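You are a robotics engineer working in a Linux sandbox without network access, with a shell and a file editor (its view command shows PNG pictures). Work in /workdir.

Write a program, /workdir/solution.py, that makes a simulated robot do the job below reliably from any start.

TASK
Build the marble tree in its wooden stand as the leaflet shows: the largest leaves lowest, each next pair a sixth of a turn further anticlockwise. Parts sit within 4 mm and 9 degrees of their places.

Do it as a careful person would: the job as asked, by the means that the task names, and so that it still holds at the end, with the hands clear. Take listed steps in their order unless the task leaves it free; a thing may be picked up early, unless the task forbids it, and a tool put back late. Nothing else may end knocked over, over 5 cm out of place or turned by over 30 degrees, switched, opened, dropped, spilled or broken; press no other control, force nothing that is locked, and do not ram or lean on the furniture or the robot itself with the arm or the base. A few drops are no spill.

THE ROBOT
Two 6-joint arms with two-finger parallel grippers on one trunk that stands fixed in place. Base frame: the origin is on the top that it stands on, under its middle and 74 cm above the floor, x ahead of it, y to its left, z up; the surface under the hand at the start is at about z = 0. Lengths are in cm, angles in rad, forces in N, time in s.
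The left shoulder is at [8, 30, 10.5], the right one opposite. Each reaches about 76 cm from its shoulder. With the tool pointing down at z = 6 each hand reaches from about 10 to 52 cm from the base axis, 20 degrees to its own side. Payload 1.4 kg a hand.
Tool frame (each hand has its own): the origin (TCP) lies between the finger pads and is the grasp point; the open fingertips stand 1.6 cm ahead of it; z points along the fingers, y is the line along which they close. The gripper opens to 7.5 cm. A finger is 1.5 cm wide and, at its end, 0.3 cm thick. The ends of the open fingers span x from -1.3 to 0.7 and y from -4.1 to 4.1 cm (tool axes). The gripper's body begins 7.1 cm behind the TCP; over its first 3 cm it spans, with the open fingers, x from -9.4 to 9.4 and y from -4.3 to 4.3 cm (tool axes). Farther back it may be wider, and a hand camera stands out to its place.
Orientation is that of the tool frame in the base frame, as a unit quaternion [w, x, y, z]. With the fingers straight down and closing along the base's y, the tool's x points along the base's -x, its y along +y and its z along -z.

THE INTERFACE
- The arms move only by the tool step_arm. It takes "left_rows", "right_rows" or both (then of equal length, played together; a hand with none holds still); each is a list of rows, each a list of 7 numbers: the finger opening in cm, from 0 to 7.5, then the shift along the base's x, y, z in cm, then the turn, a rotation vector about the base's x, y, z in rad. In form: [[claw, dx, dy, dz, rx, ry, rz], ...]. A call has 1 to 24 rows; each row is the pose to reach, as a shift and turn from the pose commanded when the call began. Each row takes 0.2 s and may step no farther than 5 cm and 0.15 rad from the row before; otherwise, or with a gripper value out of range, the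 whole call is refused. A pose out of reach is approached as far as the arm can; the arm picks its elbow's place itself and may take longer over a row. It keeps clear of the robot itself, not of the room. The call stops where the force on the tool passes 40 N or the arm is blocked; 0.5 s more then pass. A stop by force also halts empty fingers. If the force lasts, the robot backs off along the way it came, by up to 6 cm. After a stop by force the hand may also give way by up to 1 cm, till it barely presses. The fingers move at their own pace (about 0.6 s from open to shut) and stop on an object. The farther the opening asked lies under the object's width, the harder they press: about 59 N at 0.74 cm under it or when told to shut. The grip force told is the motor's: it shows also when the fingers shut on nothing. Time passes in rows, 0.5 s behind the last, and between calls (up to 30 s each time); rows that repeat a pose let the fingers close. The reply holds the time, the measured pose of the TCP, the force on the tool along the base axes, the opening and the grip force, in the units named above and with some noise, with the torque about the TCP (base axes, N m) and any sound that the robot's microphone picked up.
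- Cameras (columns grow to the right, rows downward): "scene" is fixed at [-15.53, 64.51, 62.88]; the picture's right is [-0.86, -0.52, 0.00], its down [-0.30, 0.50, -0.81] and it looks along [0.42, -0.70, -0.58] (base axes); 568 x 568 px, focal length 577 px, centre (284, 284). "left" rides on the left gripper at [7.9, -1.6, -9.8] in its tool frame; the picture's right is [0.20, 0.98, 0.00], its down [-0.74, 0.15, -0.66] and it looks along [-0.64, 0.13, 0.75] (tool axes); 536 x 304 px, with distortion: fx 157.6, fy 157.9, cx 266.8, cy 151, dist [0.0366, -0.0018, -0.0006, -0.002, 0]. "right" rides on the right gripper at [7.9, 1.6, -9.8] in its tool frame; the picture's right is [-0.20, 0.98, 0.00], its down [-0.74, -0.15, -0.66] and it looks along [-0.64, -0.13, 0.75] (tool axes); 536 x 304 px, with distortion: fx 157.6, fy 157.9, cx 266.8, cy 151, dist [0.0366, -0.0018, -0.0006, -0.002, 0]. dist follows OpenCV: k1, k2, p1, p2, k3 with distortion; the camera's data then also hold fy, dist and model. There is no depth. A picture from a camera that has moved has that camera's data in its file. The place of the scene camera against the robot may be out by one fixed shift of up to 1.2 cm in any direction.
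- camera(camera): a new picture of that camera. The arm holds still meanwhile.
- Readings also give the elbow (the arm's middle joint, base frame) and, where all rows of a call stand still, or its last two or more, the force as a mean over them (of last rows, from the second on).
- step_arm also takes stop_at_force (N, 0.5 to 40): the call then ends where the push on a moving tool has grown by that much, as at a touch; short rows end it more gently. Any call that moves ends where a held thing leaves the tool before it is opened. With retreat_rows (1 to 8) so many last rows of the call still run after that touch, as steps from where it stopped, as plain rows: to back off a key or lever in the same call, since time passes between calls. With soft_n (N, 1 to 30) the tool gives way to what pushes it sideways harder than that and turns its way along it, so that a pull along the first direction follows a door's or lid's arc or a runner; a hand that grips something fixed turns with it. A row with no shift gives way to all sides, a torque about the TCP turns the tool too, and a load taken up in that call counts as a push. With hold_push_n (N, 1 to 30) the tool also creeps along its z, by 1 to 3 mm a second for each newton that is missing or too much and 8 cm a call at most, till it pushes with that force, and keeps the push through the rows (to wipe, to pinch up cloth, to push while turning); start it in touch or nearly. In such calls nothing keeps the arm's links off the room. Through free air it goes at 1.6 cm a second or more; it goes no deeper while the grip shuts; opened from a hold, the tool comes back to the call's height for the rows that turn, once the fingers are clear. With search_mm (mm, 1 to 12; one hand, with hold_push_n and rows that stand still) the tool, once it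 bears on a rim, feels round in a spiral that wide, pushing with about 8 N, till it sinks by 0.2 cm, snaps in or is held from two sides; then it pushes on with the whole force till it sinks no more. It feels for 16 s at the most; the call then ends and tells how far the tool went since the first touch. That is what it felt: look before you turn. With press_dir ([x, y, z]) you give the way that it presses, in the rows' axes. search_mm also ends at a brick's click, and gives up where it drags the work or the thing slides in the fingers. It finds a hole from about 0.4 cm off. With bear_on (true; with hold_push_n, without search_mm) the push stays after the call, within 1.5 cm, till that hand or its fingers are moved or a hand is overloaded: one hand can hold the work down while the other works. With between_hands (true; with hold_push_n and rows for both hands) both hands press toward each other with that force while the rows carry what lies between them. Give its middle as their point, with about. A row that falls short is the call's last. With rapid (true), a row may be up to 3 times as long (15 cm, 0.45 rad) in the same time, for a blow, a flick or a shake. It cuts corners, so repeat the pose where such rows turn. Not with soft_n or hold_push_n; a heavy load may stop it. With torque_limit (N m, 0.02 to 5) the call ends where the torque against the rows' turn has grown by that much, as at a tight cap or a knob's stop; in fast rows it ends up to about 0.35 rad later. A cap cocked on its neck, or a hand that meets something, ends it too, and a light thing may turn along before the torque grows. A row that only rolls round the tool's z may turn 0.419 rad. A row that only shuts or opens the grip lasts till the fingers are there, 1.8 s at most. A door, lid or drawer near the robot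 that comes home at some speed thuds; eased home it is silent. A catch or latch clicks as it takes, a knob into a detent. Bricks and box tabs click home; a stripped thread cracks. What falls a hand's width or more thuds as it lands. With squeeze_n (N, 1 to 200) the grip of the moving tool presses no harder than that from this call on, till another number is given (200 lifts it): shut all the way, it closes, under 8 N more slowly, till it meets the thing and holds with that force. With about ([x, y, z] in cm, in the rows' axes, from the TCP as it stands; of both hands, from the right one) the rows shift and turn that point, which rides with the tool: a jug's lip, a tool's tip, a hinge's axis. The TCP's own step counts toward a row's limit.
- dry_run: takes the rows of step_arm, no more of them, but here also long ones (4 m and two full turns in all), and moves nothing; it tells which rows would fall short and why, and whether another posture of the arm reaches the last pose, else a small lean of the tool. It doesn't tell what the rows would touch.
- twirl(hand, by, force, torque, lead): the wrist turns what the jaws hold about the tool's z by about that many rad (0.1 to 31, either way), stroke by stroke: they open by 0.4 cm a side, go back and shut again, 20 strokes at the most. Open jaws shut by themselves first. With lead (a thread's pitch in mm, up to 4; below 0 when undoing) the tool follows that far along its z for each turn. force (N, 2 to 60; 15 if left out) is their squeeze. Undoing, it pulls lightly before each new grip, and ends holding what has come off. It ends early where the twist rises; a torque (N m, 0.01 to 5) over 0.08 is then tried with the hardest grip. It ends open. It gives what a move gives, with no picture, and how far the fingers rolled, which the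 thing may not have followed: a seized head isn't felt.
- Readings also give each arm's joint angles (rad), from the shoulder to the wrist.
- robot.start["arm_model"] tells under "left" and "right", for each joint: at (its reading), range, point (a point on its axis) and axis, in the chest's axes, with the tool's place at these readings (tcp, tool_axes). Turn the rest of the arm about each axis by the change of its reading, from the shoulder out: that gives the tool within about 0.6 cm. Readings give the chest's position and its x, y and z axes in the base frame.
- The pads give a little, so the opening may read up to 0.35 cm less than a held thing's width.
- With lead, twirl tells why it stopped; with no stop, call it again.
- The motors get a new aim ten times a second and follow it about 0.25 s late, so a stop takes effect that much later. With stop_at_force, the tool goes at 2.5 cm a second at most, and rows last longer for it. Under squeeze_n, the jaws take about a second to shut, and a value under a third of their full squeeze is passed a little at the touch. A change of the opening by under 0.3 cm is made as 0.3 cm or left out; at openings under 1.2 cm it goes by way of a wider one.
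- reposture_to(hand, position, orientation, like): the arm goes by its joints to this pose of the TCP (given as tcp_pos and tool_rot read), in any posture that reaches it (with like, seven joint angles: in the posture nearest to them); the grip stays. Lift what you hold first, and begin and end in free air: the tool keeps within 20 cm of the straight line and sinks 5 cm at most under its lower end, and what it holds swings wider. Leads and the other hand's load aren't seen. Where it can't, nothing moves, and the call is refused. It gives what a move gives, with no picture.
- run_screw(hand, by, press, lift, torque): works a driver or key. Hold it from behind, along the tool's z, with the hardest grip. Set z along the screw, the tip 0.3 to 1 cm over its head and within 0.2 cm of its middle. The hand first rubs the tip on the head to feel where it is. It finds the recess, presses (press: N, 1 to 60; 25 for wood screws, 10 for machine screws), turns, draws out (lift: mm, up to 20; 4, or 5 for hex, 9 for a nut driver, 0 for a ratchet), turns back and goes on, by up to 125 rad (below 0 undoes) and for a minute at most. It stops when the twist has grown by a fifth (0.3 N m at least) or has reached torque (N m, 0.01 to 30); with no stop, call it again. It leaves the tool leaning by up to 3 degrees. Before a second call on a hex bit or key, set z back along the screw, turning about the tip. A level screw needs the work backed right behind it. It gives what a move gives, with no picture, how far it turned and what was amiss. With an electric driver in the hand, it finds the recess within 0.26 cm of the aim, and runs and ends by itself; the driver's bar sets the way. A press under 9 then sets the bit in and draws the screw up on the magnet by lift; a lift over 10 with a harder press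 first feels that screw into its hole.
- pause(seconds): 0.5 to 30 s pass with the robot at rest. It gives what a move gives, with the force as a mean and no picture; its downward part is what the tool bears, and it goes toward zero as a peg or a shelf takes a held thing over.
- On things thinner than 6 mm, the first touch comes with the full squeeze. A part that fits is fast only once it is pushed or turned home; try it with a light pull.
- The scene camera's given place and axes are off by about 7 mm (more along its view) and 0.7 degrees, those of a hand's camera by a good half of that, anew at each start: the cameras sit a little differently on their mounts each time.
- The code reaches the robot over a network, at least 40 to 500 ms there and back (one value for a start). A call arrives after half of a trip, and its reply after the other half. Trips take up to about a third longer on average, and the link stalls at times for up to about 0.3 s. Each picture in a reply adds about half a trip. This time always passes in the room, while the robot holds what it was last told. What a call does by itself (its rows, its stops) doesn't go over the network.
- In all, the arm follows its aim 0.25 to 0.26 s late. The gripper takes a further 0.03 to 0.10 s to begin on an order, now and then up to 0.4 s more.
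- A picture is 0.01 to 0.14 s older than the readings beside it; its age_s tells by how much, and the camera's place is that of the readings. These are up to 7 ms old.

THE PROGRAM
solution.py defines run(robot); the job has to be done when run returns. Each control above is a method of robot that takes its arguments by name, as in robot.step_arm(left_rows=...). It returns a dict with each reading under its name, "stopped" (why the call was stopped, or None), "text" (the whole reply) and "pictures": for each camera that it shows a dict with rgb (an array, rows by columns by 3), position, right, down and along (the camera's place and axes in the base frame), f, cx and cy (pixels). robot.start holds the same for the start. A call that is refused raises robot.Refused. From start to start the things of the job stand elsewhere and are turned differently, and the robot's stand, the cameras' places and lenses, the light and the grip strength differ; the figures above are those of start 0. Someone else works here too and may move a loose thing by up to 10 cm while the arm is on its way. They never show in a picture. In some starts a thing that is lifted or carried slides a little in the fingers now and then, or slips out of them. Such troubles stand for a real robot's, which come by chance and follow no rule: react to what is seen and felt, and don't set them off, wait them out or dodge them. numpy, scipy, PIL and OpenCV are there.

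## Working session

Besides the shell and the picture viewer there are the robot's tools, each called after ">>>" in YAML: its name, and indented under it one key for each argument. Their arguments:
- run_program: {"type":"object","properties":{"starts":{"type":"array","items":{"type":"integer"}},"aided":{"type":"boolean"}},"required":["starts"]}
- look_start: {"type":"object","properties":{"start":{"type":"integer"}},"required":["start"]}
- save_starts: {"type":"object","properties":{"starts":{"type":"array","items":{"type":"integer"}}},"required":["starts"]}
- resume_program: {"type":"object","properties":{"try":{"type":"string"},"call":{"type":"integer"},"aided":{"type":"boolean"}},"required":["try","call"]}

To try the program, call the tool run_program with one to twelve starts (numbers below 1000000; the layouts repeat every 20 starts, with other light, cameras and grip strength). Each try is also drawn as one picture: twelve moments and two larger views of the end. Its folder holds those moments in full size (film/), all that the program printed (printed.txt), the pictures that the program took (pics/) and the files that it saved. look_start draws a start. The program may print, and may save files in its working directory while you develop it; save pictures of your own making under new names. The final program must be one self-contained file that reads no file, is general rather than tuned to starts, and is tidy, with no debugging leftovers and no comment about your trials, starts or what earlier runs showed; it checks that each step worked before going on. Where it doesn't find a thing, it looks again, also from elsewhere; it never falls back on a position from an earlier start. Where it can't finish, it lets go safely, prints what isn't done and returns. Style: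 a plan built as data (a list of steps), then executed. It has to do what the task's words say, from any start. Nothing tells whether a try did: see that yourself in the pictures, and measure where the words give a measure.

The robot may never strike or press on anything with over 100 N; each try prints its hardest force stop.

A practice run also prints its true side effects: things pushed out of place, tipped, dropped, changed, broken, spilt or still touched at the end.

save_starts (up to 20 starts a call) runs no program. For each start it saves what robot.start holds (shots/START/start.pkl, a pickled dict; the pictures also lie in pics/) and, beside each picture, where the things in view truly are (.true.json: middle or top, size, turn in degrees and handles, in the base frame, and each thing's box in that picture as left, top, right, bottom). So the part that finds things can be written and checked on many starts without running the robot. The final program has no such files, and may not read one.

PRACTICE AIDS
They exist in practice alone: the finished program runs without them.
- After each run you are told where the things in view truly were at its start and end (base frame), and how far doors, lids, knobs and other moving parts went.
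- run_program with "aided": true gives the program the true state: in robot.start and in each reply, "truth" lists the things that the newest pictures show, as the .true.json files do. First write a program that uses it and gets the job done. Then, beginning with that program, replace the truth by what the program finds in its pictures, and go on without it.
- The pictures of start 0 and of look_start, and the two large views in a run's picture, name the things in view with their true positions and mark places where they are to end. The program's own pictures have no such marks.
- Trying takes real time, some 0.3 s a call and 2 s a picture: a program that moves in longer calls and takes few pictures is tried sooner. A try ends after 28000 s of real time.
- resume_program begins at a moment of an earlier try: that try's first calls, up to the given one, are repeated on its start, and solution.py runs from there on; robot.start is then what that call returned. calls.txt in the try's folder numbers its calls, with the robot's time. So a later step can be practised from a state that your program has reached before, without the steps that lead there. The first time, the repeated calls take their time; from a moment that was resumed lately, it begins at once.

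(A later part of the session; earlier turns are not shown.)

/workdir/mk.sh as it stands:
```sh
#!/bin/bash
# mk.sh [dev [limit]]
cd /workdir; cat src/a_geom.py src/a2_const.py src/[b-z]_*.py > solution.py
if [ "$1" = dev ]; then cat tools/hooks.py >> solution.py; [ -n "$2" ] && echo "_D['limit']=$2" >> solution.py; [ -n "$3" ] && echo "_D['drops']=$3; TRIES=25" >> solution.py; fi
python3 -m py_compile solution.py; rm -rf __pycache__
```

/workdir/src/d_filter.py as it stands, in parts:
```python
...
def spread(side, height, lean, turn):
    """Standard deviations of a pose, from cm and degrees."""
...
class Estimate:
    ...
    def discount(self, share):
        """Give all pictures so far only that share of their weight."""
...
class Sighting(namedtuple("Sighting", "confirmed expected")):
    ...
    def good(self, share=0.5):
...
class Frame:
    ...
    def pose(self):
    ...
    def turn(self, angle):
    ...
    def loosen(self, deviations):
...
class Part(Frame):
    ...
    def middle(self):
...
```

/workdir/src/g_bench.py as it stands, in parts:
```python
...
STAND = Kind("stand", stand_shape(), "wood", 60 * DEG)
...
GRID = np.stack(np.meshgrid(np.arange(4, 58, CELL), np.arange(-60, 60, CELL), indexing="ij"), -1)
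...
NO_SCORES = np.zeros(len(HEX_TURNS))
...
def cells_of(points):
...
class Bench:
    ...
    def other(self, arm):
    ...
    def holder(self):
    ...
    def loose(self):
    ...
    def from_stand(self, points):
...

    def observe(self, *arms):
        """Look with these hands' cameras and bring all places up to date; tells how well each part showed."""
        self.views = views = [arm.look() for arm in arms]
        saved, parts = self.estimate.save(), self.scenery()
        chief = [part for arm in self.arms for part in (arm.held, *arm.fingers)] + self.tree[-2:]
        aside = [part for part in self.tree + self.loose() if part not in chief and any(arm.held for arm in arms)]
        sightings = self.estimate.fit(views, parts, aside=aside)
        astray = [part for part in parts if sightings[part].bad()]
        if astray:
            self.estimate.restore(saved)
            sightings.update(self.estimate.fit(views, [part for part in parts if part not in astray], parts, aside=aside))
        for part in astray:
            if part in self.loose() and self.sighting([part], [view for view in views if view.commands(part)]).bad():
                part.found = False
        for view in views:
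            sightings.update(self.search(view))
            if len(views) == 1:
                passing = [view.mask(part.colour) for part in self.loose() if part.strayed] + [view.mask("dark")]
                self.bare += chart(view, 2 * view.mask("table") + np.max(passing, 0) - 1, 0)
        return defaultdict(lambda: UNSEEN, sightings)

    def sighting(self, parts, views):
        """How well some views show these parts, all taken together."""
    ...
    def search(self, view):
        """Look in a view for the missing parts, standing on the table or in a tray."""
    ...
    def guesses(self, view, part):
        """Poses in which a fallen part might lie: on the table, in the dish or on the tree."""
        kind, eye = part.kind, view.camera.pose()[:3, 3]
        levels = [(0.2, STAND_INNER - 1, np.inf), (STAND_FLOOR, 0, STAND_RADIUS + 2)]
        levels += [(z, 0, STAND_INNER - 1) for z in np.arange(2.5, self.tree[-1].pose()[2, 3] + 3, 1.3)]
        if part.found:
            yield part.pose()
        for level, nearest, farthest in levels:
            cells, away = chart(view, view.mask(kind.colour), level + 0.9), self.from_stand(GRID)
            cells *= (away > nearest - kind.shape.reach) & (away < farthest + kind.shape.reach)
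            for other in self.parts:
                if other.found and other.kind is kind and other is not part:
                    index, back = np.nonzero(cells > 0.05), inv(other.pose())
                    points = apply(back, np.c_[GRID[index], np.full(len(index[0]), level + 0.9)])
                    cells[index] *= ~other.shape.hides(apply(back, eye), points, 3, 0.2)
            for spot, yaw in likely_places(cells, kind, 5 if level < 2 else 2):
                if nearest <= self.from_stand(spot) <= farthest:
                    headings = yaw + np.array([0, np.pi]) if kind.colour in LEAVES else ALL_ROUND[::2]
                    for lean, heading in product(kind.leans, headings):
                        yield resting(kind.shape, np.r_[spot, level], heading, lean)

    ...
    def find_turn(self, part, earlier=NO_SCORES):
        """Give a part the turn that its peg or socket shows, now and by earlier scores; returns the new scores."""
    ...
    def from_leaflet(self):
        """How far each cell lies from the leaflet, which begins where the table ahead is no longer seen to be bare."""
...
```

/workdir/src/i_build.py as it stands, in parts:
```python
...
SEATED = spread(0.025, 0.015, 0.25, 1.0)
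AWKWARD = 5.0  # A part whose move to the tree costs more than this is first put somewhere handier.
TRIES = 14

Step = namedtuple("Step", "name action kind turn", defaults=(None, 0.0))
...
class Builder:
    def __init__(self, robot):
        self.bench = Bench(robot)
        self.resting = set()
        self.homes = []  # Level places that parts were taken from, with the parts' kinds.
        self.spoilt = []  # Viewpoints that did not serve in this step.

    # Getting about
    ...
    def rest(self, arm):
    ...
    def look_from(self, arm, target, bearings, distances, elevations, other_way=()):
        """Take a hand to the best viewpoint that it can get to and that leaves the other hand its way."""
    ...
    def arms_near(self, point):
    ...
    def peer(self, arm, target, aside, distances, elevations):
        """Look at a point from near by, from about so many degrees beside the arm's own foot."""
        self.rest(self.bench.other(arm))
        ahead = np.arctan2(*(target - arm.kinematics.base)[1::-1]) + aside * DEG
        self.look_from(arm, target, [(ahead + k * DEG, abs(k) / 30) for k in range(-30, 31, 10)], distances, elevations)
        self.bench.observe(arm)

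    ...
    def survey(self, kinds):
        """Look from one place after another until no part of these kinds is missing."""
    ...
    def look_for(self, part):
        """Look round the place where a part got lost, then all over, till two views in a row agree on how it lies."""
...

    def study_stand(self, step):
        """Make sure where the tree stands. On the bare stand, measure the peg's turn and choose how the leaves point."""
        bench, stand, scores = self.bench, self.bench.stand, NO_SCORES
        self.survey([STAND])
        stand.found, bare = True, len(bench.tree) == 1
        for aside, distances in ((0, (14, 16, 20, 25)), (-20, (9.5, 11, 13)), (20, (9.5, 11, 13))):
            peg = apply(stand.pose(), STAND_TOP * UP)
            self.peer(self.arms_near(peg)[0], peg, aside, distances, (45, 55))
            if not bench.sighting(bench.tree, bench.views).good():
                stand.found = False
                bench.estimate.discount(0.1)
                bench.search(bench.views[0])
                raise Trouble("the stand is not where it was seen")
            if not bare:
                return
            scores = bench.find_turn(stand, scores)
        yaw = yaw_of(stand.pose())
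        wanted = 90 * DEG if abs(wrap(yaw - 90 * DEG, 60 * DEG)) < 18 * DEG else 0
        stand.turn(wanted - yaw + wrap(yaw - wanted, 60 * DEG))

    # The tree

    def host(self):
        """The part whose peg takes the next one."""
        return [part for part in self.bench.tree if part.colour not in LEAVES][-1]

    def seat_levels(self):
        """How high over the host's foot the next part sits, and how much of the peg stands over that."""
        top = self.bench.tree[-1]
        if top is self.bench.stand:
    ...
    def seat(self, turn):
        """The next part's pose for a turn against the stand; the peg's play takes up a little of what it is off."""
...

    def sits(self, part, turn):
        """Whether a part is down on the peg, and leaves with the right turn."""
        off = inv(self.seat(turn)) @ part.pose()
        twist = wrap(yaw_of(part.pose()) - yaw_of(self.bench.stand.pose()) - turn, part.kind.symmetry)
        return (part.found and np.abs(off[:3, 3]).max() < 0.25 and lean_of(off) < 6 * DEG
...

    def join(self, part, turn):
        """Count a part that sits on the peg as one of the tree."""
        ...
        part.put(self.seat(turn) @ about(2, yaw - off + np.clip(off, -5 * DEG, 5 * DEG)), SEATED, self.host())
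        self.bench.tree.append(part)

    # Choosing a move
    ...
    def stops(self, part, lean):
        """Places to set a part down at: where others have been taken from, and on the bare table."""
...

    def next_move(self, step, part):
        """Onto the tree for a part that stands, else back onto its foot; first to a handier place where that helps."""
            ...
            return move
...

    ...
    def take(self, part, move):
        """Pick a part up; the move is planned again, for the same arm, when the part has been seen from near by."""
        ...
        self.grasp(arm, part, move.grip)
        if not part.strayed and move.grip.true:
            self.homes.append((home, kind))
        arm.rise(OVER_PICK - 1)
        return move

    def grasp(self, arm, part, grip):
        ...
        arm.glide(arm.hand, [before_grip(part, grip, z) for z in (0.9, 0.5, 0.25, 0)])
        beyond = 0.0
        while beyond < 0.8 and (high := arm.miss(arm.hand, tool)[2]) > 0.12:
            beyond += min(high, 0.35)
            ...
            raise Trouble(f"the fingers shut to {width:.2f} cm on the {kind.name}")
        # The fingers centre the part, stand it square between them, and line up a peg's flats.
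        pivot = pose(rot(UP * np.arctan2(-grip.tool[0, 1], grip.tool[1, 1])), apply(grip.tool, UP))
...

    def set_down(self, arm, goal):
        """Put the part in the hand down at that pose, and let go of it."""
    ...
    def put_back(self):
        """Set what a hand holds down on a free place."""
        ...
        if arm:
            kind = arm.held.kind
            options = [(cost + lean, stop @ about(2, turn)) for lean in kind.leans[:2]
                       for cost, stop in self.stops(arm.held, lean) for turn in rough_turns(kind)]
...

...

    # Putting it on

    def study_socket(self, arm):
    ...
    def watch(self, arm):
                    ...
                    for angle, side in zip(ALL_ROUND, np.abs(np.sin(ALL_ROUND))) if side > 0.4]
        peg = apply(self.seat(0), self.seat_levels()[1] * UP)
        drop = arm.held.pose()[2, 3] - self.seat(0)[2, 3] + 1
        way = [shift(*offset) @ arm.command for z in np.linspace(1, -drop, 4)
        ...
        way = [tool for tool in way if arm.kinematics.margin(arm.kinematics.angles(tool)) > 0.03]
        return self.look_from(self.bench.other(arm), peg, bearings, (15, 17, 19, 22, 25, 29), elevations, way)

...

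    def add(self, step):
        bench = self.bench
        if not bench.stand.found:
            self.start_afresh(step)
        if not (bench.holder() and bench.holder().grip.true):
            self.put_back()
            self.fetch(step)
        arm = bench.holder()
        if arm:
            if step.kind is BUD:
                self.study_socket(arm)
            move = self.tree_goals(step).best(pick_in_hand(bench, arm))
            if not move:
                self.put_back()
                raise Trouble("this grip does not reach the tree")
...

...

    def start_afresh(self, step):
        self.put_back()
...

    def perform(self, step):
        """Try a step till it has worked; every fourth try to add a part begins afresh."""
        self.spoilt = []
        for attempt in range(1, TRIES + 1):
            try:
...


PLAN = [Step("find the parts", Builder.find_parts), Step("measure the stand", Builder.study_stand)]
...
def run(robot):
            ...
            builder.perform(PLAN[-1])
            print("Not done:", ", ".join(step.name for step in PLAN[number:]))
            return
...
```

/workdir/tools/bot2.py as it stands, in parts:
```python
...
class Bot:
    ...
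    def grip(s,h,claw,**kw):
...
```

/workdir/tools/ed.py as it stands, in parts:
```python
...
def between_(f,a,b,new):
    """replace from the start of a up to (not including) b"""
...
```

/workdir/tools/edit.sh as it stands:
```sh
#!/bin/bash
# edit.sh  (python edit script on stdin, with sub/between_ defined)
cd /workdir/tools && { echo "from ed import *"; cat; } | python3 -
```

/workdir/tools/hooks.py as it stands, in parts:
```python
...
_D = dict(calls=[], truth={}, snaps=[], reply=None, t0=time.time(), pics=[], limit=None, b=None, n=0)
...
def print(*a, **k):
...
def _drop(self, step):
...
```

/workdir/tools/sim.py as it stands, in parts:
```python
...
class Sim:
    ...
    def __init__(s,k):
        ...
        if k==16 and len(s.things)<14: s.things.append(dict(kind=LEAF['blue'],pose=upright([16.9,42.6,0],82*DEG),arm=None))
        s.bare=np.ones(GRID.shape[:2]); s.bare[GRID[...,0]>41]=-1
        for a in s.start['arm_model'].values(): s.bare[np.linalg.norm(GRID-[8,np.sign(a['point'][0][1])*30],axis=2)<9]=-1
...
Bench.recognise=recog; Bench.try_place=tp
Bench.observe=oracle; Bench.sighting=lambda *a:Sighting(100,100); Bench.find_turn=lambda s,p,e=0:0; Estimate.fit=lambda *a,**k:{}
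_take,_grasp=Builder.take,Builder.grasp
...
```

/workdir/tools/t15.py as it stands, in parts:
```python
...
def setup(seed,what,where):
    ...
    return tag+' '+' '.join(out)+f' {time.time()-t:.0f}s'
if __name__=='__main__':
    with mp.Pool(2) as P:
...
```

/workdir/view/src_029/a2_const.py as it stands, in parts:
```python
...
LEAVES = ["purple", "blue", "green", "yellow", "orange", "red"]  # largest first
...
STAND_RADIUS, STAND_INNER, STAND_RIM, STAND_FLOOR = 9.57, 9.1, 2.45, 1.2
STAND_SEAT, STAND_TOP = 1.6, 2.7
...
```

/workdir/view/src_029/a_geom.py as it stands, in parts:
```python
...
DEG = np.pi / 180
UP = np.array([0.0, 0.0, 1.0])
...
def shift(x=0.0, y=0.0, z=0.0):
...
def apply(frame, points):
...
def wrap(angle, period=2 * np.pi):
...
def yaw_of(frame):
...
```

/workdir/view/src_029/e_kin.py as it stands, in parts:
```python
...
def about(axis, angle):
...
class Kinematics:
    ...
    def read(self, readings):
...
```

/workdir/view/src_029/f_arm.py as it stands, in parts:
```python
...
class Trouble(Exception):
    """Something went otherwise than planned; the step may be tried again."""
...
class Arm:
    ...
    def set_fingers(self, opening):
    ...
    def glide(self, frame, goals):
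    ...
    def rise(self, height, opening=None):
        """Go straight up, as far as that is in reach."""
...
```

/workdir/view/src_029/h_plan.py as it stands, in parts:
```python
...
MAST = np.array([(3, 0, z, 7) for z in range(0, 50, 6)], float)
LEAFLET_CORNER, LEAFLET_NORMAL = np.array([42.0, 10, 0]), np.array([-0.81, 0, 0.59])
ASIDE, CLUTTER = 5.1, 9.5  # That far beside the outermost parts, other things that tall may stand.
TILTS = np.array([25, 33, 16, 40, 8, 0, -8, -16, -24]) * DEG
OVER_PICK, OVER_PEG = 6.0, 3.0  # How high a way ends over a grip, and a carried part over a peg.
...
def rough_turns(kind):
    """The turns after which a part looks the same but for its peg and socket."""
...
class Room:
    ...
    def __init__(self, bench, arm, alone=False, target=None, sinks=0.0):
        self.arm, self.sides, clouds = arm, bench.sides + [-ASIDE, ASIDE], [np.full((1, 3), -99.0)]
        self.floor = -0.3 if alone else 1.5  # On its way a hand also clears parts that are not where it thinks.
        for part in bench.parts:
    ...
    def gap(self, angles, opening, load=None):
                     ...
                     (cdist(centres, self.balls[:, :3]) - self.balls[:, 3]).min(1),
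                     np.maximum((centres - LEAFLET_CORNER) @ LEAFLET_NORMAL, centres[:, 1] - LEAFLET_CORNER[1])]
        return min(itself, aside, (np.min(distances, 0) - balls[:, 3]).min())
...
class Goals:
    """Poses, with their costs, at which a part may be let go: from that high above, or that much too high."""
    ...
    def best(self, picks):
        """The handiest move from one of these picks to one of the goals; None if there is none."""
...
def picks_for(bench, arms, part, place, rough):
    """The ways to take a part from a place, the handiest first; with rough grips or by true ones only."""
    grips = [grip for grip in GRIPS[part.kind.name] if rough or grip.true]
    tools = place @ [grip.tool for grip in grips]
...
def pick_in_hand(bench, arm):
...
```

```bash
cd /workdir; export OMP_NUM_THREADS=1 OPENBLAS_NUM_THREADS=1; tools/edit.sh <<'E'
sub('h_plan.py','''LEAFLET_CORNER, LEAFLET_NORMAL = np.array([42.0, 10, 0]), np.array([-0.81, 0, 0.59])
''','''LEAFLET_SLANT = np.array([0.73, 0, 1])
''')
sub('h_plan.py','''        self.floor = -0.3 if alone''','''        self.from_leaflet = bench.from_leaflet() / np.linalg.norm(LEAFLET_SLANT)
        self.floor = -0.3 if alone''')
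sub('h_plan.py','''                     np.maximum((centres - LEAFLET_CORNER) @ LEAFLET_NORMAL, centres[:, 1] - LEAFLET_CORNER[1])]''',
'''                     self.from_leaflet[tuple(cells_of(centres - centres[:, 2:] * LEAFLET_SLANT).T)]]''')
sub('h_plan.py','''if rough or grip.true]''','''if grip.true or rough and part not in bench.tree]''')
sub('g_bench.py','''            cells *= (away > nearest - kind.shape.reach) & (away < farthest + kind.shape.reach)
''','''            cells *= (away > nearest - kind.shape.reach) & (away < farthest + kind.shape.reach) & (self.from_leaflet() > 0)
''')
sub('g_bench.py','''    def observe(self, *arms):''','''    def at_tree(self, part):
        """Whether a part is on the tree, or has fallen into it or right beside it."""
        return part in self.tree or part.strayed and self.from_stand(part.middle()) < STAND_RADIUS + part.shape.reach

    def leafy(self):
        return any(part.colour in LEAVES for part in self.tree)

    def observe(self, *arms):''')
B='i_build.py'
sub(B,'''AWKWARD = 5.0  # A part whose move to the tree costs more than this is first put somewhere handier.
TRIES = 14
''','''NUDGED = spread(0.7, 0, 0, 8)
AWKWARD = 5.0  # A part whose move to the tree costs more than this is first put somewhere handier.
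CRAMPED = 10.0  # A part whose move from under the tree costs more than this is uncovered further.
TRIES = 18
''')
sub(B,'''        self.spoilt = []  # Viewpoints that did not serve in this step.
''','''        self.spoilt = []  # Viewpoints that did not serve for this part.
        self.begun = []  # The steps that put on a part, as far as they have been begun.
        self.buried = None  # A part that has fallen where the tree keeps the hands from it.
''')
between_(B,'    def study_stand(self, step):','    # The tree\n','''    def study_stand(self, step=None):
        """Measure where the tree stands and how it is turned. While it has no leaves, choose how they are to point."""
        bench, stand, scores = self.bench, self.bench.stand, NO_SCORES
        self.survey([STAND])
        stand.found, leafy = True, bench.leafy()
        stand.loosen(NUDGED * leafy)
        for aside, distances in ((0, (14, 16, 20, 25)), (-20, (9.5, 11, 13)), (20, (9.5, 11, 13)))[:1 if leafy else 3]:
            peg = apply(stand.pose(), STAND_TOP * UP) if leafy else self.peg_top()
            self.peer(self.arms_near(peg)[0], peg, aside, distances, (45, 55))
            if not any(bench.sighting(parts, bench.views).good() for parts in (bench.tree, [stand])):
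                stand.found = False
                bench.estimate.discount(0.1)
                bench.search(bench.views[0])
                raise Trouble("the stand is not where it was seen")
            scores = bench.find_turn(stand, scores)
        if not leafy:
            yaw = yaw_of(stand.pose())
            wanted = 90 * DEG if abs(wrap(yaw - 90 * DEG, 60 * DEG)) < 18 * DEG else 0
            stand.turn(wanted - yaw + wrap(yaw - wanted, 60 * DEG))

''')
sub(B,'''    def sits(self, part, turn):''','''    def peg_top(self):
        return apply(self.seat(0), self.seat_levels()[1] * UP)

    def sits(self, part, turn):''')
sub(B,'''        peg = apply(self.seat(0), self.seat_levels()[1] * UP)
        drop =''','''        drop =''')
sub(B,'''self.look_from(self.bench.other(arm), peg, bearings,''','''self.look_from(self.bench.other(arm), self.peg_top(), bearings,''')
sub(B,'''        self.bench.tree.append(part)
''','''        part.strayed, self.spoilt = False, []
        self.bench.tree.append(part)
''')
sub(B,'''    def next_move(self, step, part):''','''    def stop_goals(self, part):
        """Wherever a part may be set down, standing or else lying."""
        options = [(cost + lean, stop @ about(2, turn)) for lean in part.kind.leans[:2]
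                   for cost, stop in self.stops(part, lean) for turn in rough_turns(part.kind)]
        return Goals(part.kind, options, drop=0.5)

    def move_aside(self, part):
        return self.stop_goals(part).best(picks_for(self.bench, self.bench.arms, part, part.pose(), True))

    def next_move(self, step, part):''')
sub(B,'''        if not part.strayed and move.grip.true:
            self.homes.append((home, kind))
''','''        if part in self.bench.tree:
            self.bench.tree.remove(part)
        elif not part.strayed and move.grip.true:
            self.homes.append((home, kind))
''')
between_(B,'        beyond = 0.0\n','        # The fingers centre','''        beyond, miss = 0.0, arm.miss(arm.hand, tool)
        while beyond < 0.8 and miss[2] > 0.12 and np.hypot(*miss[:2]) < 0.6:
            beyond += min(miss[2], 0.35)
            arm.glide(arm.hand, [shift(z=-beyond) @ tool])
            miss = arm.miss(arm.hand, tool)
        if miss[2] < 0.38 and np.hypot(*miss[:2]) < 0.6:
            arm.set_fingers(0)
        if self.bench.at_tree(part):
            self.bench.stand.loosen(NUDGED * [1, 1, 1, 1, 1, self.bench.leafy()])
        if not -0.35 < arm.width - grip.width < (-0.02 if grip.true else 0.3):
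            arm.set_fingers(grip.opening)
            arm.rise(OVER_PICK)
            part.loosen(spread(0.5, 0.03, 1, 10) * (part not in self.bench.tree))
            part.found = not part.strayed
            raise Trouble(f"the fingers did not get hold of the {kind.name}")
''')
between_(B,'            kind = arm.held.kind\n            options','            self.rest(self.bench.other(arm))\n            self.set_down','''            move = self.stop_goals(arm.held).best(pick_in_hand(self.bench, arm))
            if not move:
                raise Trouble(f"there is no place for the {arm.held.kind.name}")
''')
sub(B,'''    # Putting it on
''','''    def set_aside(self, part, move):
        if not move:
            raise Trouble(f"no hand can take the {part.kind.name} away")
        move = self.take(part, move)
        self.set_down(move.arm, move.goal)

    def dig_out(self, part):
        """Take the tree down, storey by storey, till a hand gets well at a fallen part, and set that one aside."""
        bench, move = self.bench, None
        self.put_back()
        while len(bench.tree) > 1 and not (move and move.cost < CRAMPED):
            for top in bench.tree[:0:-1][:2 - len(bench.tree) % 2 + 1 * (len(bench.tree) % 2)]:
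                self.set_aside(top, self.move_aside(top))
            self.look_for(part)
            move = self.move_aside(part) if part.found else None
        self.buried = None
        self.set_aside(part, move)
        self.study_stand()

    # Putting it on
''')
between_(B,'    def add(self, step):','        if not (bench.holder() and bench.holder().grip.true):','''    def add(self, step):
        """Put on a step's part, after any that had to be taken off again."""
        if step not in self.begun:
            self.begun.append(step)
        if not self.bench.stand.found:
            self.start_afresh()
        if self.buried:
            self.dig_out(self.buried)
        for step in self.begun[len(self.bench.tree) - 1:]:
            self.add_next(step)

    def add_next(self, step):
        bench = self.bench
''')
between_(B,'    def start_afresh(self, step):','    def perform(self, step):','''    def start_afresh(self):
        """Empty the hands, measure the tree again, and see whether the part that is due next has fallen into it."""
        bench = self.bench
        self.put_back()
        self.study_stand()
        due = self.begun[len(bench.tree) - 1].kind
        fallen = [part for part in bench.loose() if part.kind is due and bench.at_tree(part)]
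        if not self.buried and len(bench.tree) > 1:
            self.buried = min(fallen, key=lambda part: bench.from_stand(part.middle()), default=None)

''')
sub(B,'''        self.spoilt = []
        for attempt in range(1, TRIES + 1):''','''        for attempt in range(1, TRIES + 1):''')
sub(B,'self.start_afresh(step)','self.start_afresh()')
E
sed -n '/def dig_out/,/# Putting/p' src/i_build.py
```

```text
    def dig_out(self, part):
        """Take the tree down, storey by storey, till a hand gets well at a fallen part, and set that one aside."""
        bench, move = self.bench, None
        self.put_back()
        while len(bench.tree) > 1 and not (move and move.cost < CRAMPED):
            for top in bench.tree[:0:-1][:2 - len(bench.tree) % 2 + 1 * (len(bench.tree) % 2)]:
                self.set_aside(top, self.move_aside(top))
            self.look_for(part)
            move = self.move_aside(part) if part.found else None
        self.buried = None
        self.set_aside(part, move)
        self.study_stand()

    # Putting it on
```

```bash
cd /workdir; export OMP_NUM_THREADS=1 OPENBLAS_NUM_THREADS=1; tools/edit.sh <<'E'
B='i_build.py'
between_(B,'    def dig_out(self, part):','    # Putting it on\n','''    def take_off_storey(self):
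        """Take parts off the tree till a pair of leaves has gone."""
        for top in self.bench.tree[:0:-1]:
            self.set_aside(top, self.move_aside(top))
            if top.colour in LEAVES:
                return

    def dig_out(self, part):
        """Take the tree down till a hand gets well at a part that has fallen into it, and set that one aside."""
        self.put_back()
        while self.bench.at_tree(part):
            self.take_off_storey()
            self.look_for(part)
            move = self.move_aside(part) if part.found else None
            if len(self.bench.tree) == 1 or move and move.cost < CRAMPED:
                self.set_aside(part, move)
                break
        self.buried = None
        self.study_stand()

''')
sub(B,'''            print("Not done:", ", ".join(step.name for step in PLAN[number:]))''','''            undone = builder.begun[len(builder.bench.tree) - 1:-1]
            print("Not done:", ", ".join(step.name for step in undone + PLAN[number:]))''')
E
cat > tools/t16.py <<'E'
# t16.py kind N : whole flow in the kinematic stand-in after a fall into the dish
from t15 import *
import dev
def one(a):
    S,Bd,step,p,tag=setup(a[0],a[1],'dish'); t=time.time(); log=[]; low=[len(Bd.bench.tree)]; n0=low[0]
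    dev.print=lambda *a:log.append(' '.join(map(str,a))[9:]); Bd.begun=PLAN[2:PLAN.index(step)]
    S.hook=lambda s,h:low.append(len(Bd.bench.tree))
    try: ok=Bd.perform(step)
    except Exception: ok=traceback.format_exc()[-700:]
    return f"{tag} {ok} tree {n0}>{min(low)}>{len(Bd.bench.tree)} picks {S.picks} {time.time()-t:.0f}s "+'|'.join(f'{log.count(x)}x{x}' for x in dict.fromkeys(log))
if __name__=='__main__':
    with mp.Pool(2) as P:
        for r in P.imap(one,[(s,sys.argv[1]) for s in range(*map(int,sys.argv[2].split(',')))]): print(r,flush=True)
E
sed -i 's/^Bench.observe=oracle;/Bench.observe=oracle; Estimate.discount=lambda *a:0;/' tools/sim.py
python3 - <<'E'
s=open('/workdir/tools/sim.py').read()
s=s.replace("s.bare[GRID[...,0]>41]=-1","s.bare[(GRID[...,0]>44)&(GRID[...,1]<0)]=-1")
open('/workdir/tools/sim.py','w').write(s)
E
time STOREY=5 timeout 550 python3 tools/t16.py bud 4
```

```text
1000 L4 s5 r4.2 lean82 at[29. -4.] True tree 13>4>14 picks 21 48s 3xno hand can take the bud.
1 L9 s5 r7.3 lean0 at[23. -1.] True tree 13>4>14 picks 20 54s 3xno hand can take the bud.
2 L16 s5 r3.5 lean82 at[26.  3.] True tree 13>2>14 picks 25 55s 3xno hand can take the bud.
3 L16 s5 r6.1 lean82 at[28.  6.] True tree 13>6>14 picks 17 40s 3xno hand can take the bud.
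real	1m44.177s
user	3m17.212s
sys	0m0.202s
```

```bash
cd /workdir; export OMP_NUM_THREADS=1 OPENBLAS_NUM_THREADS=1; tools/edit.sh <<'E'
H='/workdir/tools/hooks.py'
between_(H,"    drops[n] -= 1; self.rest","Builder.put_on = _po","""    drops[n] -= 1; _drop(self, self.begun[n - 1]); _D['cur'] = n
    raise Trouble('dev drop')
_dig = Builder.dig_out
def _dg(self, part):
    _D.get('drops', {})[_D.get('cur')] = 0; print(f'Trouble: DIG {part.kind.name} {part.middle()} found {part.found} tree {len(self.bench.tree)}'); return _dig(self, part)
Builder.dig_out = _dg
""")
E
./mk.sh dev 10 '{7:3,8:3}'; (timeout 1500 python3 tools/t16.py trunk 12 > view/t16a.txt 2>&1; timeout 1500 python3 tools/t16.py leaf 12 > view/t16b.txt 2>&1; V=1 python3 tools/sim.py > view/sim.txt 2>&1) > /dev/null 2>&1 &
```

```text
(no output)
```

>>> run_program:
  starts: [3,4,6,7]
  aided: true

```text
start 3: the program ran to its end; ended at 2487 s after 1293 calls; force stops 0; side effects: none; picture: runs/031_start3/film.png
truly, at the start (base frame, cm): tree stand middle [29.4, -8.3, 1.4], turned -86.0 degrees; trunk piece middle [25.3, -30.3, 2.3], turned -85.0 degrees; purple leaf pair middle [31.0, 13.9, 1.0], turned -93.0 degrees; trunk piece middle [25.2, -36.5, 2.3], turned -104.0 degrees; blue leaf pair middle [23.3, 26.7, 1.0], turned -86.0 degrees; trunk piece middle [25.2, -42.7, 2.3], turned -68.0 degrees; green leaf pair middle [38.7, 27.3, 1.0], turned -95.0 degrees; trunk piece middle [31.5, -30.4, 2.3], turned -81.0 degrees; yellow leaf pair middle [38.7, 12.1, 1.0], turned -84.0 degrees; trunk piece middle [31.4, -36.6, 2.3], turned -96.0 degrees; orange leaf pair middle [23.3, 11.5, 1.0], turned -97.0 degrees; trunk piece middle [31.4, -42.8, 2.3], turned -73.0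 degrees; red leaf pair middle [31.0, 29.1, 1.0], turned -82.0 degrees; pink bud middle [37.6, -36.6, 2.5], turned -80.0 degrees; trunk tray middle [31.4, -36.6, 0.5], turned -90.0 degrees; marble tree leaflet middle [56.4, -23.0, 13.3], turned -99.0 degrees
truly, at the end (base frame, cm): tree stand middle [29.4, -8.4, 1.4], turned -86.0 degrees; trunk piece middle [29.4, -8.3, 3.5], turned 34.0 degrees; purple leaf pair middle [29.4, -8.3, 3.6], turned -87.0 degrees; trunk piece middle [38.8, 12.1, 2.3], turned 65.0 degrees; blue leaf pair middle [23.2, 26.2, 1.0], turned -79.0 degrees; trunk piece middle [24.3, -6.9, 2.4], turned 7.0 degrees; green leaf pair middle [31.1, 13.9, 1.0], turned -93.0 degrees; yellow leaf pair middle [41.8, -4.6, 0.6], turned -109.0 degrees; trunk piece middle [31.8, -36.0, 2.3], turned -96.0 degrees; orange leaf pair middle [23.3, 11.5, 1.0], turned -97.0 degrees; trunk piece middle [31.7, -42.3, 2.3], turned -73.0 degrees; red leaf pair middle [31.0, 29.1, 1.0], turned -82.0 degrees; pink bud middle [37.9, -36.2, 2.5], turned -80.0 degrees; trunk tray middle [31.8, -36.1, 0.5], turned -90.0 degrees; leaf tray middle [31.0, 20.0, 0.5], turned -90.0 degrees; shirt basket middle [36.5, -60.5, 4.5], turned 180.0 degrees
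Not done: put on the blue leaves, put on trunk piece 3, put on the green leaves, put on trunk piece 4, put on the yellow leaves, clear the hands

start 4: the program ran to its end; ended at 2642 s after 1110 calls; force stops 0; side effects: none; picture: runs/031_start4/film.png
truly, at the start (base frame, cm): tree stand middle [28.8, -7.7, 1.4], turned -179.0 degrees; trunk piece middle [21.5, -30.3, 2.3], turned -74.0 degrees; purple leaf pair middle [30.4, 13.4, 1.0], turned -90.0 degrees; trunk piece middle [22.7, -36.4, 2.3], turned -93.0 degrees; blue leaf pair middle [22.1, 25.8, 1.0], turned -83.0 degrees; trunk piece middle [23.8, -42.5, 2.3], turned -57.0 degrees; green leaf pair middle [37.5, 27.1, 1.0], turned -92.0 degrees; trunk piece middle [27.6, -29.2, 2.3], turned -70.0 degrees; yellow leaf pair middle [38.1, 11.9, 1.0], turned -81.0 degrees; trunk piece middle [28.8, -35.3, 2.3], turned -85.0 degrees; orange leaf pair middle [22.8, 10.6, 1.0], turned -94.0 degrees; trunk piece middle [29.9, -41.4, 2.3], turned -62.0 degrees; red leaf pair middle [29.7, 28.6, 1.0], turned -79.0 degrees; pink bud middle [34.9, -34.1, 2.5], turned -69.0 degrees; marble tree leaflet middle [55.0, -24.8, 13.3], turned -87.0 degrees; trunk tray middle [28.8, -35.3, 0.5], turned -79.0 degrees
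truly, at the end (base frame, cm): tree stand middle [28.9, -7.7, 1.4], turned -179.0 degrees; trunk piece middle [28.9, -7.7, 6.0], turned 1.0 degrees; purple leaf pair middle [28.9, -7.7, 3.6], turned 178.0 degrees; trunk piece middle [28.9, -7.7, 3.4], turned 1.0 degrees; blue leaf pair middle [29.0, -7.7, 6.2], turned -120.0 degrees; trunk piece middle [28.9, -7.7, 11.2], turned -62.0 degrees; green leaf pair middle [29.0, -7.7, 8.8], turned 119.0 degrees; trunk piece middle [28.9, -7.7, 8.6], turned 61.0 degrees; yellow leaf pair middle [11.1, 14.2, 0.6], turned 151.0 degrees; trunk piece middle [28.8, -35.3, 2.3], turned -85.0 degrees; orange leaf pair middle [22.8, 10.6, 1.0], turned -94.0 degrees; trunk piece middle [29.9, -41.4, 2.3], turned -62.0 degrees; red leaf pair middle [29.7, 28.5, 1.0], turned -79.0 degrees; pink bud middle [34.9, -34.1, 2.5], turned -69.0 degrees; trunk tray middle [28.8, -35.3, 0.5], turned -79.0 degrees; leaf tray middle [30.1, 19.5, 0.5], turned -87.0 degrees
Not done: put on the yellow leaves, clear the hands

start 6: the program ran to its end; ended at 1152 s after 551 calls; force stops 0; side effects: none; picture: runs/031_start6/film.png
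truly, at the start (base frame, cm): tree stand middle [32.3, -9.0, 1.4], turned -94.0 degrees; trunk piece middle [21.7, -30.1, 2.3], turned -84.0 degrees; purple leaf pair middle [29.8, 13.3, 1.0], turned -95.0 degrees; trunk piece middle [21.8, -36.3, 2.3], turned -103.0 degrees; blue leaf pair middle [22.6, 26.4, 1.0], turned -88.0 degrees; trunk piece middle [21.9, -42.5, 2.3], turned -67.0 degrees; green leaf pair middle [38.0, 26.4, 1.0], turned -97.0 degrees; trunk piece middle [27.9, -30.0, 2.3], turned -80.0 degrees; yellow leaf pair middle [37.4, 11.2, 1.0], turned -86.0 degrees; trunk piece middle [28.0, -36.2, 2.3], turned -95.0 degrees; orange leaf pair middle [22.0, 11.2, 1.0], turned -99.0 degrees; trunk piece middle [28.1, -42.4, 2.3], turned -72.0 degrees; red leaf pair middle [30.4, 28.5, 1.0], turned -84.0 degrees; pink bud middle [34.2, -36.1, 2.5], turned -79.0 degrees; trunk tray middle [28.0, -36.2, 0.5], turned -89.0 degrees; leaf tray middle [30.0, 19.4, 0.5], turned -92.0 degrees
truly, at the end (base frame, cm): tree stand middle [32.3, -9.0, 1.4], turned -94.0 degrees; trunk piece middle [32.3, -9.0, 6.0], turned 26.0 degrees; purple leaf pair middle [32.3, -9.0, 3.6], turned -94.0 degrees; trunk piece middle [32.3, -9.0, 3.4], turned 26.0 degrees; blue leaf pair middle [32.4, -9.0, 6.2], turned 146.0 degrees; trunk piece middle [21.9, -42.6, 2.3], turned -67.0 degrees; green leaf pair middle [32.4, -8.9, 8.8], turned -154.0 degrees; trunk piece middle [32.4, -9.0, 8.6], turned -34.0 degrees; yellow leaf pair middle [37.4, 11.2, 1.0], turned -86.0 degrees; trunk piece middle [16.0, -11.1, 1.2], turned -118.0 degrees; orange leaf pair middle [22.0, 11.2, 1.0], turned -99.0 degrees; trunk piece middle [28.1, -42.5, 2.3], turned -72.0 degrees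; red leaf pair middle [30.4, 28.5, 1.0], turned -84.0 degrees; pink bud middle [34.2, -36.3, 2.5], turned -79.0 degrees; trunk tray middle [28.0, -36.4, 0.5], turned -89.0 degrees; leaf tray middle [30.0, 19.4, 0.5], turned -92.0 degrees
Not done: put on trunk piece 4, put on the yellow leaves, clear the hands

start 7: the program ran to its end; ended at 2285 s after 1266 calls; force stops 0; side effects: none; picture: runs/031_start7/film.png
truly, at the start (base frame, cm): tree stand middle [32.2, -6.8, 1.4], turned -94.0 degrees; trunk piece middle [21.8, -29.6, 2.3], turned -77.0 degrees; purple leaf pair middle [31.0, 13.9, 1.0], turned -93.0 degrees; trunk piece middle [22.6, -35.8, 2.3], turned -96.0 degrees; blue leaf pair middle [23.3, 26.7, 1.0], turned -86.0 degrees; trunk piece middle [23.4, -41.9, 2.3], turned -60.0 degrees; green leaf pair middle [38.7, 27.3, 1.0], turned -95.0 degrees; trunk piece middle [27.9, -28.8, 2.3], turned -73.0 degrees; yellow leaf pair middle [38.7, 12.1, 1.0], turned -84.0 degrees; trunk piece middle [28.8, -35.0, 2.3], turned -88.0 degrees; orange leaf pair middle [23.3, 11.5, 1.0], turned -97.0 degrees; trunk piece middle [29.6, -41.1, 2.3], turned -65.0 degrees; red leaf pair middle [31.0, 29.1, 1.0], turned -82.0 degrees; pink bud middle [34.9, -34.1, 2.5], turned -72.0 degrees; trunk tray middle [28.8, -35.0, 0.5], turned -82.0 degrees; marble tree leaflet middle [56.5, -23.5, 13.3], turned -92.0 degrees
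truly, at the end (base frame, cm): tree stand middle [32.2, -6.8, 1.4], turned -94.0 degrees; trunk piece middle [32.2, -6.8, 6.0], turned 24.0 degrees; purple leaf pair middle [32.2, -6.8, 3.6], turned -96.0 degrees; blue leaf pair middle [32.2, -6.8, 6.2], turned 143.0 degrees; trunk piece middle [23.4, -41.9, 2.3], turned -60.0 degrees; green leaf pair middle [32.2, -6.8, 8.7], turned -156.0 degrees; trunk piece middle [32.2, -6.8, 11.2], turned -36.0 degrees; yellow leaf pair middle [32.2, -6.8, 11.3], turned 84.0 degrees; trunk piece middle [32.2, -6.8, 8.6], turned 83.0 degrees; orange leaf pair middle [23.3, 11.5, 1.0], turned -97.0 degrees; trunk piece middle [29.6, -41.1, 2.3], turned -65.0 degrees; red leaf pair middle [31.0, 29.1, 1.0], turned -82.0 degrees; pink bud middle [35.8, -33.6, 2.5], turned -77.0 degrees; trunk tray middle [28.8, -35.0, 0.5], turned -82.0 degrees; leaf tray middle [31.0, 20.0, 0.5], turned -90.0 degrees; yellow t-shirt middle [37.4, -60.8, 3.6], its own corners (two of the hem, then the upper outer ends) [[37.0, -52.9, 0.5], [37.8, -60.1, 0.5], [27.6, -65.7, 0.5], [45.1, -55.3, 0.5]], the middle of its top edge [35.1, -69.2, 0.9], 20% lying open
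Done: the marble tree is built.
```

```bash
cd /workdir; for d in runs/031*; do echo "# $d"; grep -E "DROP|Trouble|STOP|CRASH|^==" $d/debug.txt | sed -n '/trunk piece 4/,$p' | grep -v "dev drop" | sed -E 's/ +/ /g; s/Trouble: //; s/ call.*//' | cut -c1-90 | uniq -c | sed -E 's/^ +1 //; s/^ +//' | tr '\n' '|'; echo; done; cut -c1-150 view/t16a.txt view/t16b.txt; cut -c1-170 view/sim.txt | tail -40
```

```text
# runs/031_start3
== put on trunk piece 4|DROP trunk piece r 1.4 z 13.7|the fingers did not get hold of the trunk piece.|DROP trunk piece r 8.0 z 14.4|DIG trunk piece [ 34.06 -14.52 16.2 ] found False tree 7|the fingers did not get hold of the blue leaf pair.|the arm fell short.|== put on the yellow leaves|DROP yellow leaf pair r 5.3 z 17.8|the yellow leaf pair does not come to stand within reach.|DROP yellow leaf pair r 6.8 z 24.2|DIG yellow leaf pair [35.37 -5.63 24.79] found False tree 8|the fingers did not get hold of the trunk piece.|DIG yellow leaf pair [41.66 -4.48 0.59] found True tree 4|the fingers did not get hold of the trunk piece.|DIG yellow leaf pair [41.65 -4.48 0.59] found True tree 4|the fingers did not get hold of the trunk piece.|DIG yellow leaf pair [41.66 -4.49 0.6 ] found True tree 4|the fingers did not get hold of the trunk piece.|DIG yellow leaf pair [41.65 -4.5 0.6 ] found True tree 4|the fingers did not get hold of the trunk piece.|DIG yellow leaf pair [41.65 -4.5 0.61] found True tree 4|the fingers did not get hold of the trunk piece.|DIG yellow leaf pair [41.65 -4.51 0.61] found True tree 4|the fingers did not get hold of the trunk piece.|DIG yellow leaf pair [41.65 -4.51 0.61] found True tree 4|the fingers did not get hold of the trunk piece.|DIG yellow leaf pair [41.65 -4.5 0.61] found True tree 4|the fingers did not get hold of the trunk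 piece.|DIG yellow leaf pair [41.65 -4.5 0.62] found True tree 4|the fingers did not get hold of the trunk piece.|DIG yellow leaf pair [41.64 -4.5 0.62] found True tree 4|the fingers did not get hold of the trunk piece.|DIG yellow leaf pair [41.64 -4.5 0.62] found True tree 4|the fingers did not get hold of the trunk piece.|DIG yellow leaf pair [41.64 -4.51 0.62] found True tree 4|the fingers did not get hold of the trunk piece.|DIG yellow leaf pair [41.64 -4.51 0.62] found True tree 4|the fingers did not get hold of the trunk piece.|DIG yellow leaf pair [41.64 -4.51 0.62] found True tree 4|the fingers did not get hold of the trunk piece.|DIG yellow leaf pair [41.64 -4.51 0.62] found True tree 4|the fingers did not get hold of the trunk piece.|DIG yellow leaf pair [41.64 -4.5 0.62] found True tree 4|the fingers did not get hold of the trunk piece.|DIG yellow leaf pair [41.64 -4.51 0.63] found True tree 4|the fingers did not get hold of the trunk piece.|DIG yellow leaf pair [41.63 -4.51 0.63] found True tree 4|the fingers did not get hold of the trunk piece.|DIG yellow leaf pair [41.62 -4.48 0.63] found True tree 4|the fingers did not get hold of the trunk piece.|DIG yellow leaf pair [41.62 -4.49 0.63] found True tree 4|the fingers did not get hold of the trunk piece.|DIG yellow leaf pair [41.61 -4.49 0.63] found True tree 4|the fingers did not get hold of the trunk piece.|== clear the hands|
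# runs/031_start4
== put on trunk piece 4|DROP trunk piece r 4.3 z 15.0|DROP trunk piece r 2.8 z 14.0|the fingers did not get hold of the trunk piece.|DIG trunk piece [ 24.93 -11.34 2.35] found False tree 7|the fingers did not get hold of the green leaf pair.|DIG trunk piece [ 24.93 -11.34 2.35] found False tree 7|the fingers did not get hold of the trunk piece.|DIG trunk piece [ 25.49 -12.79 2.3 ] found False tree 4|== put on the yellow leaves|DROP yellow leaf pair r 1.0 z 18.5|2 no hand can take the yellow leaf pair.|DIG yellow leaf pair [31.55 -3.05 6.89] found True tree 8|the yellow leaf pair is not where it was seen.|3 no hand can take the yellow leaf pair.|18 the arm fell short.|== clear the hands|
# runs/031_start6
== put on trunk piece 4|DROP trunk piece r 4.1 z 15.8|the fingers did not get hold of the trunk piece.|DROP trunk piece r 5.6 z 15.2|DIG trunk piece [ 36.15 -12.79 17.04] found False tree 7|the arm fell short.|there is no free way.|2 the arm fell short.|2 there is no free way.|3 the arm fell short.|there is no free way.|the arm fell short.|4 there is no free way.|3 the arm fell short.|4 there is no free way.|== clear the hands|there is no free way.|
# runs/031_start7
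== put on trunk piece 4|DROP trunk piece r 8.0 z 14.0|the fingers did not get hold of the trunk piece.|STOP 364 stopped in row 3 (right hand): the held thing left the tool; the commanded pose |DROP trunk piece r 1.0 z 15.7|DIG trunk piece [32.64 -6.65 17.52] found False tree 7|the fingers did not get hold of the trunk piece.|== put on the yellow leaves|DROP yellow leaf pair r 8.5 z 17.6|DROP yellow leaf pair r 6.5 z 20.0|no hand can take the yellow leaf pair.|DIG yellow leaf pair [27.51 3.44 2.63] found True tree 8|4 no hand can take the yellow leaf pair.|DIG yellow leaf pair [17.72 -3.13 0.71] found True tree 8|the yellow leaf pair does not show in the fingers.|== clear the hands|
1000 L4 s2 r4.2 lean108 at[29. -4.] True tree 5>4>6 picks 5 17s 3xno hand can take the trunk piece.
1 L9 s5 r7.3 lean0 at[23. -1.] True tree 11>8>12 picks 8 23s 3xno hand can take the trunk piece.
2 L16 s0 r3.5 lean108 at[26.  3.] True tree 1>1>2 picks 2 11s 
3 L16 s0 r6.1 lean108 at[28.  6.] True tree 1>1>2 picks 2 11s 
4 L14 s1 r7.2 lean108 at[33. -2.] True tree 3>3>4 picks 2 7s 
5 L13 s4 r4.3 lean108 at[33. -7.] True tree 9>2>10 picks 17 59s 3xno hand can take the trunk piece.
6 L8 s0 r4.9 lean108 at[38. -8.] True tree 1>1>2 picks 2 13s 
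7 L18 s4 r4.0 lean108 at[25.  3.] True tree 9>2>10 picks 17 53s 3xno hand can take the trunk piece.
8 L14 s5 r5.5 lean108 at[29. -3.] True tree 11>4>12 picks 17 49s 3xno hand can take the trunk piece.
9 L8 s0 r7.1 lean108 at[ 36. -17.] True tree 1>1>2 picks 3 14s 
10 L15 s0 r6.6 lean108 at[ 40. -10.] True tree 1>1>2 picks 2 7s 
11 L2 s1 r6.3 lean108 at[23. -4.] True tree 3>3>4 picks 2 9s 
1000 L4 s2 r4.2 lean0 at[ 31. -11.] True tree 6>6>7 picks 2 5s 
1 L9 s5 r5.4 lean0 at[33.  1.] True tree 12>6>13 picks 14 35s 3xno hand can take the red leaf pair.
2 L16 s0 r3.5 lean180 at[26.  3.] False tree 2>1>1 picks 1 24s 18xthe fingers did not get hold of the purple leaf pair.
3 L16 s0 r3.1 lean180 at[20.  2.] False tree 2>1>1 picks 1 29s 18xthe fingers did not get hold of the purple leaf pair.
4 L14 s1 r4.0 lean180 at[32. -5.] False tree 4>1>4 picks 7 37s 18xthe fingers did not get hold of the blue leaf pair.
5 L13 s4 r4.3 lean0 at[33. -7.] True tree 10>2>11 picks 18 45s 3xno hand can take the orange leaf pair.
6 L8 s0 r3.3 lean0 at[ 36. -14.] True tree 2>2>3 picks 1 2s 
7 L18 s4 r5.6 lean180 at[28.  9.] True tree 10>1>11 picks 21 54s 3xno hand can take the orange leaf pair.
8 L14 s5 r5.3 lean0 at[26. -6.] True tree 12>6>13 picks 14 39s 3xno hand can take the red leaf pair.
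9 L8 s0 r3.9 lean180 at[ 36. -14.] False tree 2>1>1 picks 1 24s 18xthe fingers did not get hold of the purple leaf pair.
10 L15 s0 r3.7 lean180 at[30. -6.] False tree 2>1>1 picks 1 24s 18xthe fingers did not get hold of the purple leaf pair.
11 L2 s1 r3.1 lean180 at[31. -8.] False tree 4>2>2 picks 3 29s 3xthe fingers did not get hold of the blue leaf pair.|15xthe fingers did not get hold o
0 picks 13 calls 210 rows 1639 cpu 35 [210]Done: the marble tree is built.
1 picks 13 calls 208 rows 1622 cpu 35 [208]Done: the marble tree is built.
2 picks 13 calls 208 rows 1627 cpu 39 [208]Done: the marble tree is built.
3 picks 13 calls 209 rows 1652 cpu 37 [209]Done: the marble tree is built.
4 picks 13 calls 212 rows 1641 cpu 36 [212]Done: the marble tree is built.
  trunk  right cost 3.35 true w1.2 at [ 16.6 -34.3   0.4] lean 0 (tilt -16 side 0 head 19) to [ 18.1 -40.3   0.4] lean 0 (tilt -16 side 0 head -15) cpu 226
5 picks 14 calls 236 rows 1794 cpu 56 [136]Trying another viewpoint: there is no free way. [236]Done: the marble tree is built.
6 picks 13 calls 209 rows 1613 cpu 33 [209]Done: the marble tree is built.
7 picks 13 calls 210 rows 1635 cpu 31 [210]Done: the marble tree is built.
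8 picks 13 calls 208 rows 1586 cpu 32 [208]Done: the marble tree is built.
9 picks 13 calls 207 rows 1587 cpu 34 [207]Done: the marble tree is built.
  blue l left cost 2.91 true w2.8 at [17.8 27.5  0.4] lean 0 (tilt 0 side 0 head -70) to [25.7 14.8  0.4] lean 0 (tilt 0 side 0 head -77) cpu 374
10 picks 14 calls 243 rows 2018 cpu 53 [181]Trying another viewpoint: there is no free way. [243]Done: the marble tree is built.
11 picks 13 calls 209 rows 1624 cpu 36 [209]Done: the marble tree is built.
12 picks 13 calls 209 rows 1606 cpu 31 [209]Done: the marble tree is built.
13 picks 13 calls 211 rows 1690 cpu 36 [211]Done: the marble tree is built.
  blue l left cost 7.32 true w2.8 at [16.6 31.7  0. ] lean 0 (tilt -24 side 0 head 26) to [31.8 14.5  0.4] lean 0 (tilt -24 side 0 head -152) cpu 527
14 picks 14 calls 234 rows 1839 cpu 38 [234]Done: the marble tree is built.
15 picks 13 calls 210 rows 1600 cpu 34 [210]Done: the marble tree is built.
16 picks 13 calls 227 rows 1753 cpu 44 [227]Done: the marble tree is built.
17 picks 10 calls 598 rows 4553 cpu 95 [141]Trying another viewpoint: there is no free way. [597]Trouble: the trunk piece was not found. [598]Not done: put on trunk piece
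18 picks 13 calls 209 rows 1564 cpu 41 [209]Done: the marble tree is built.
19 picks 13 calls 208 rows 1642 cpu 30 [208]Done: the marble tree is built.
```

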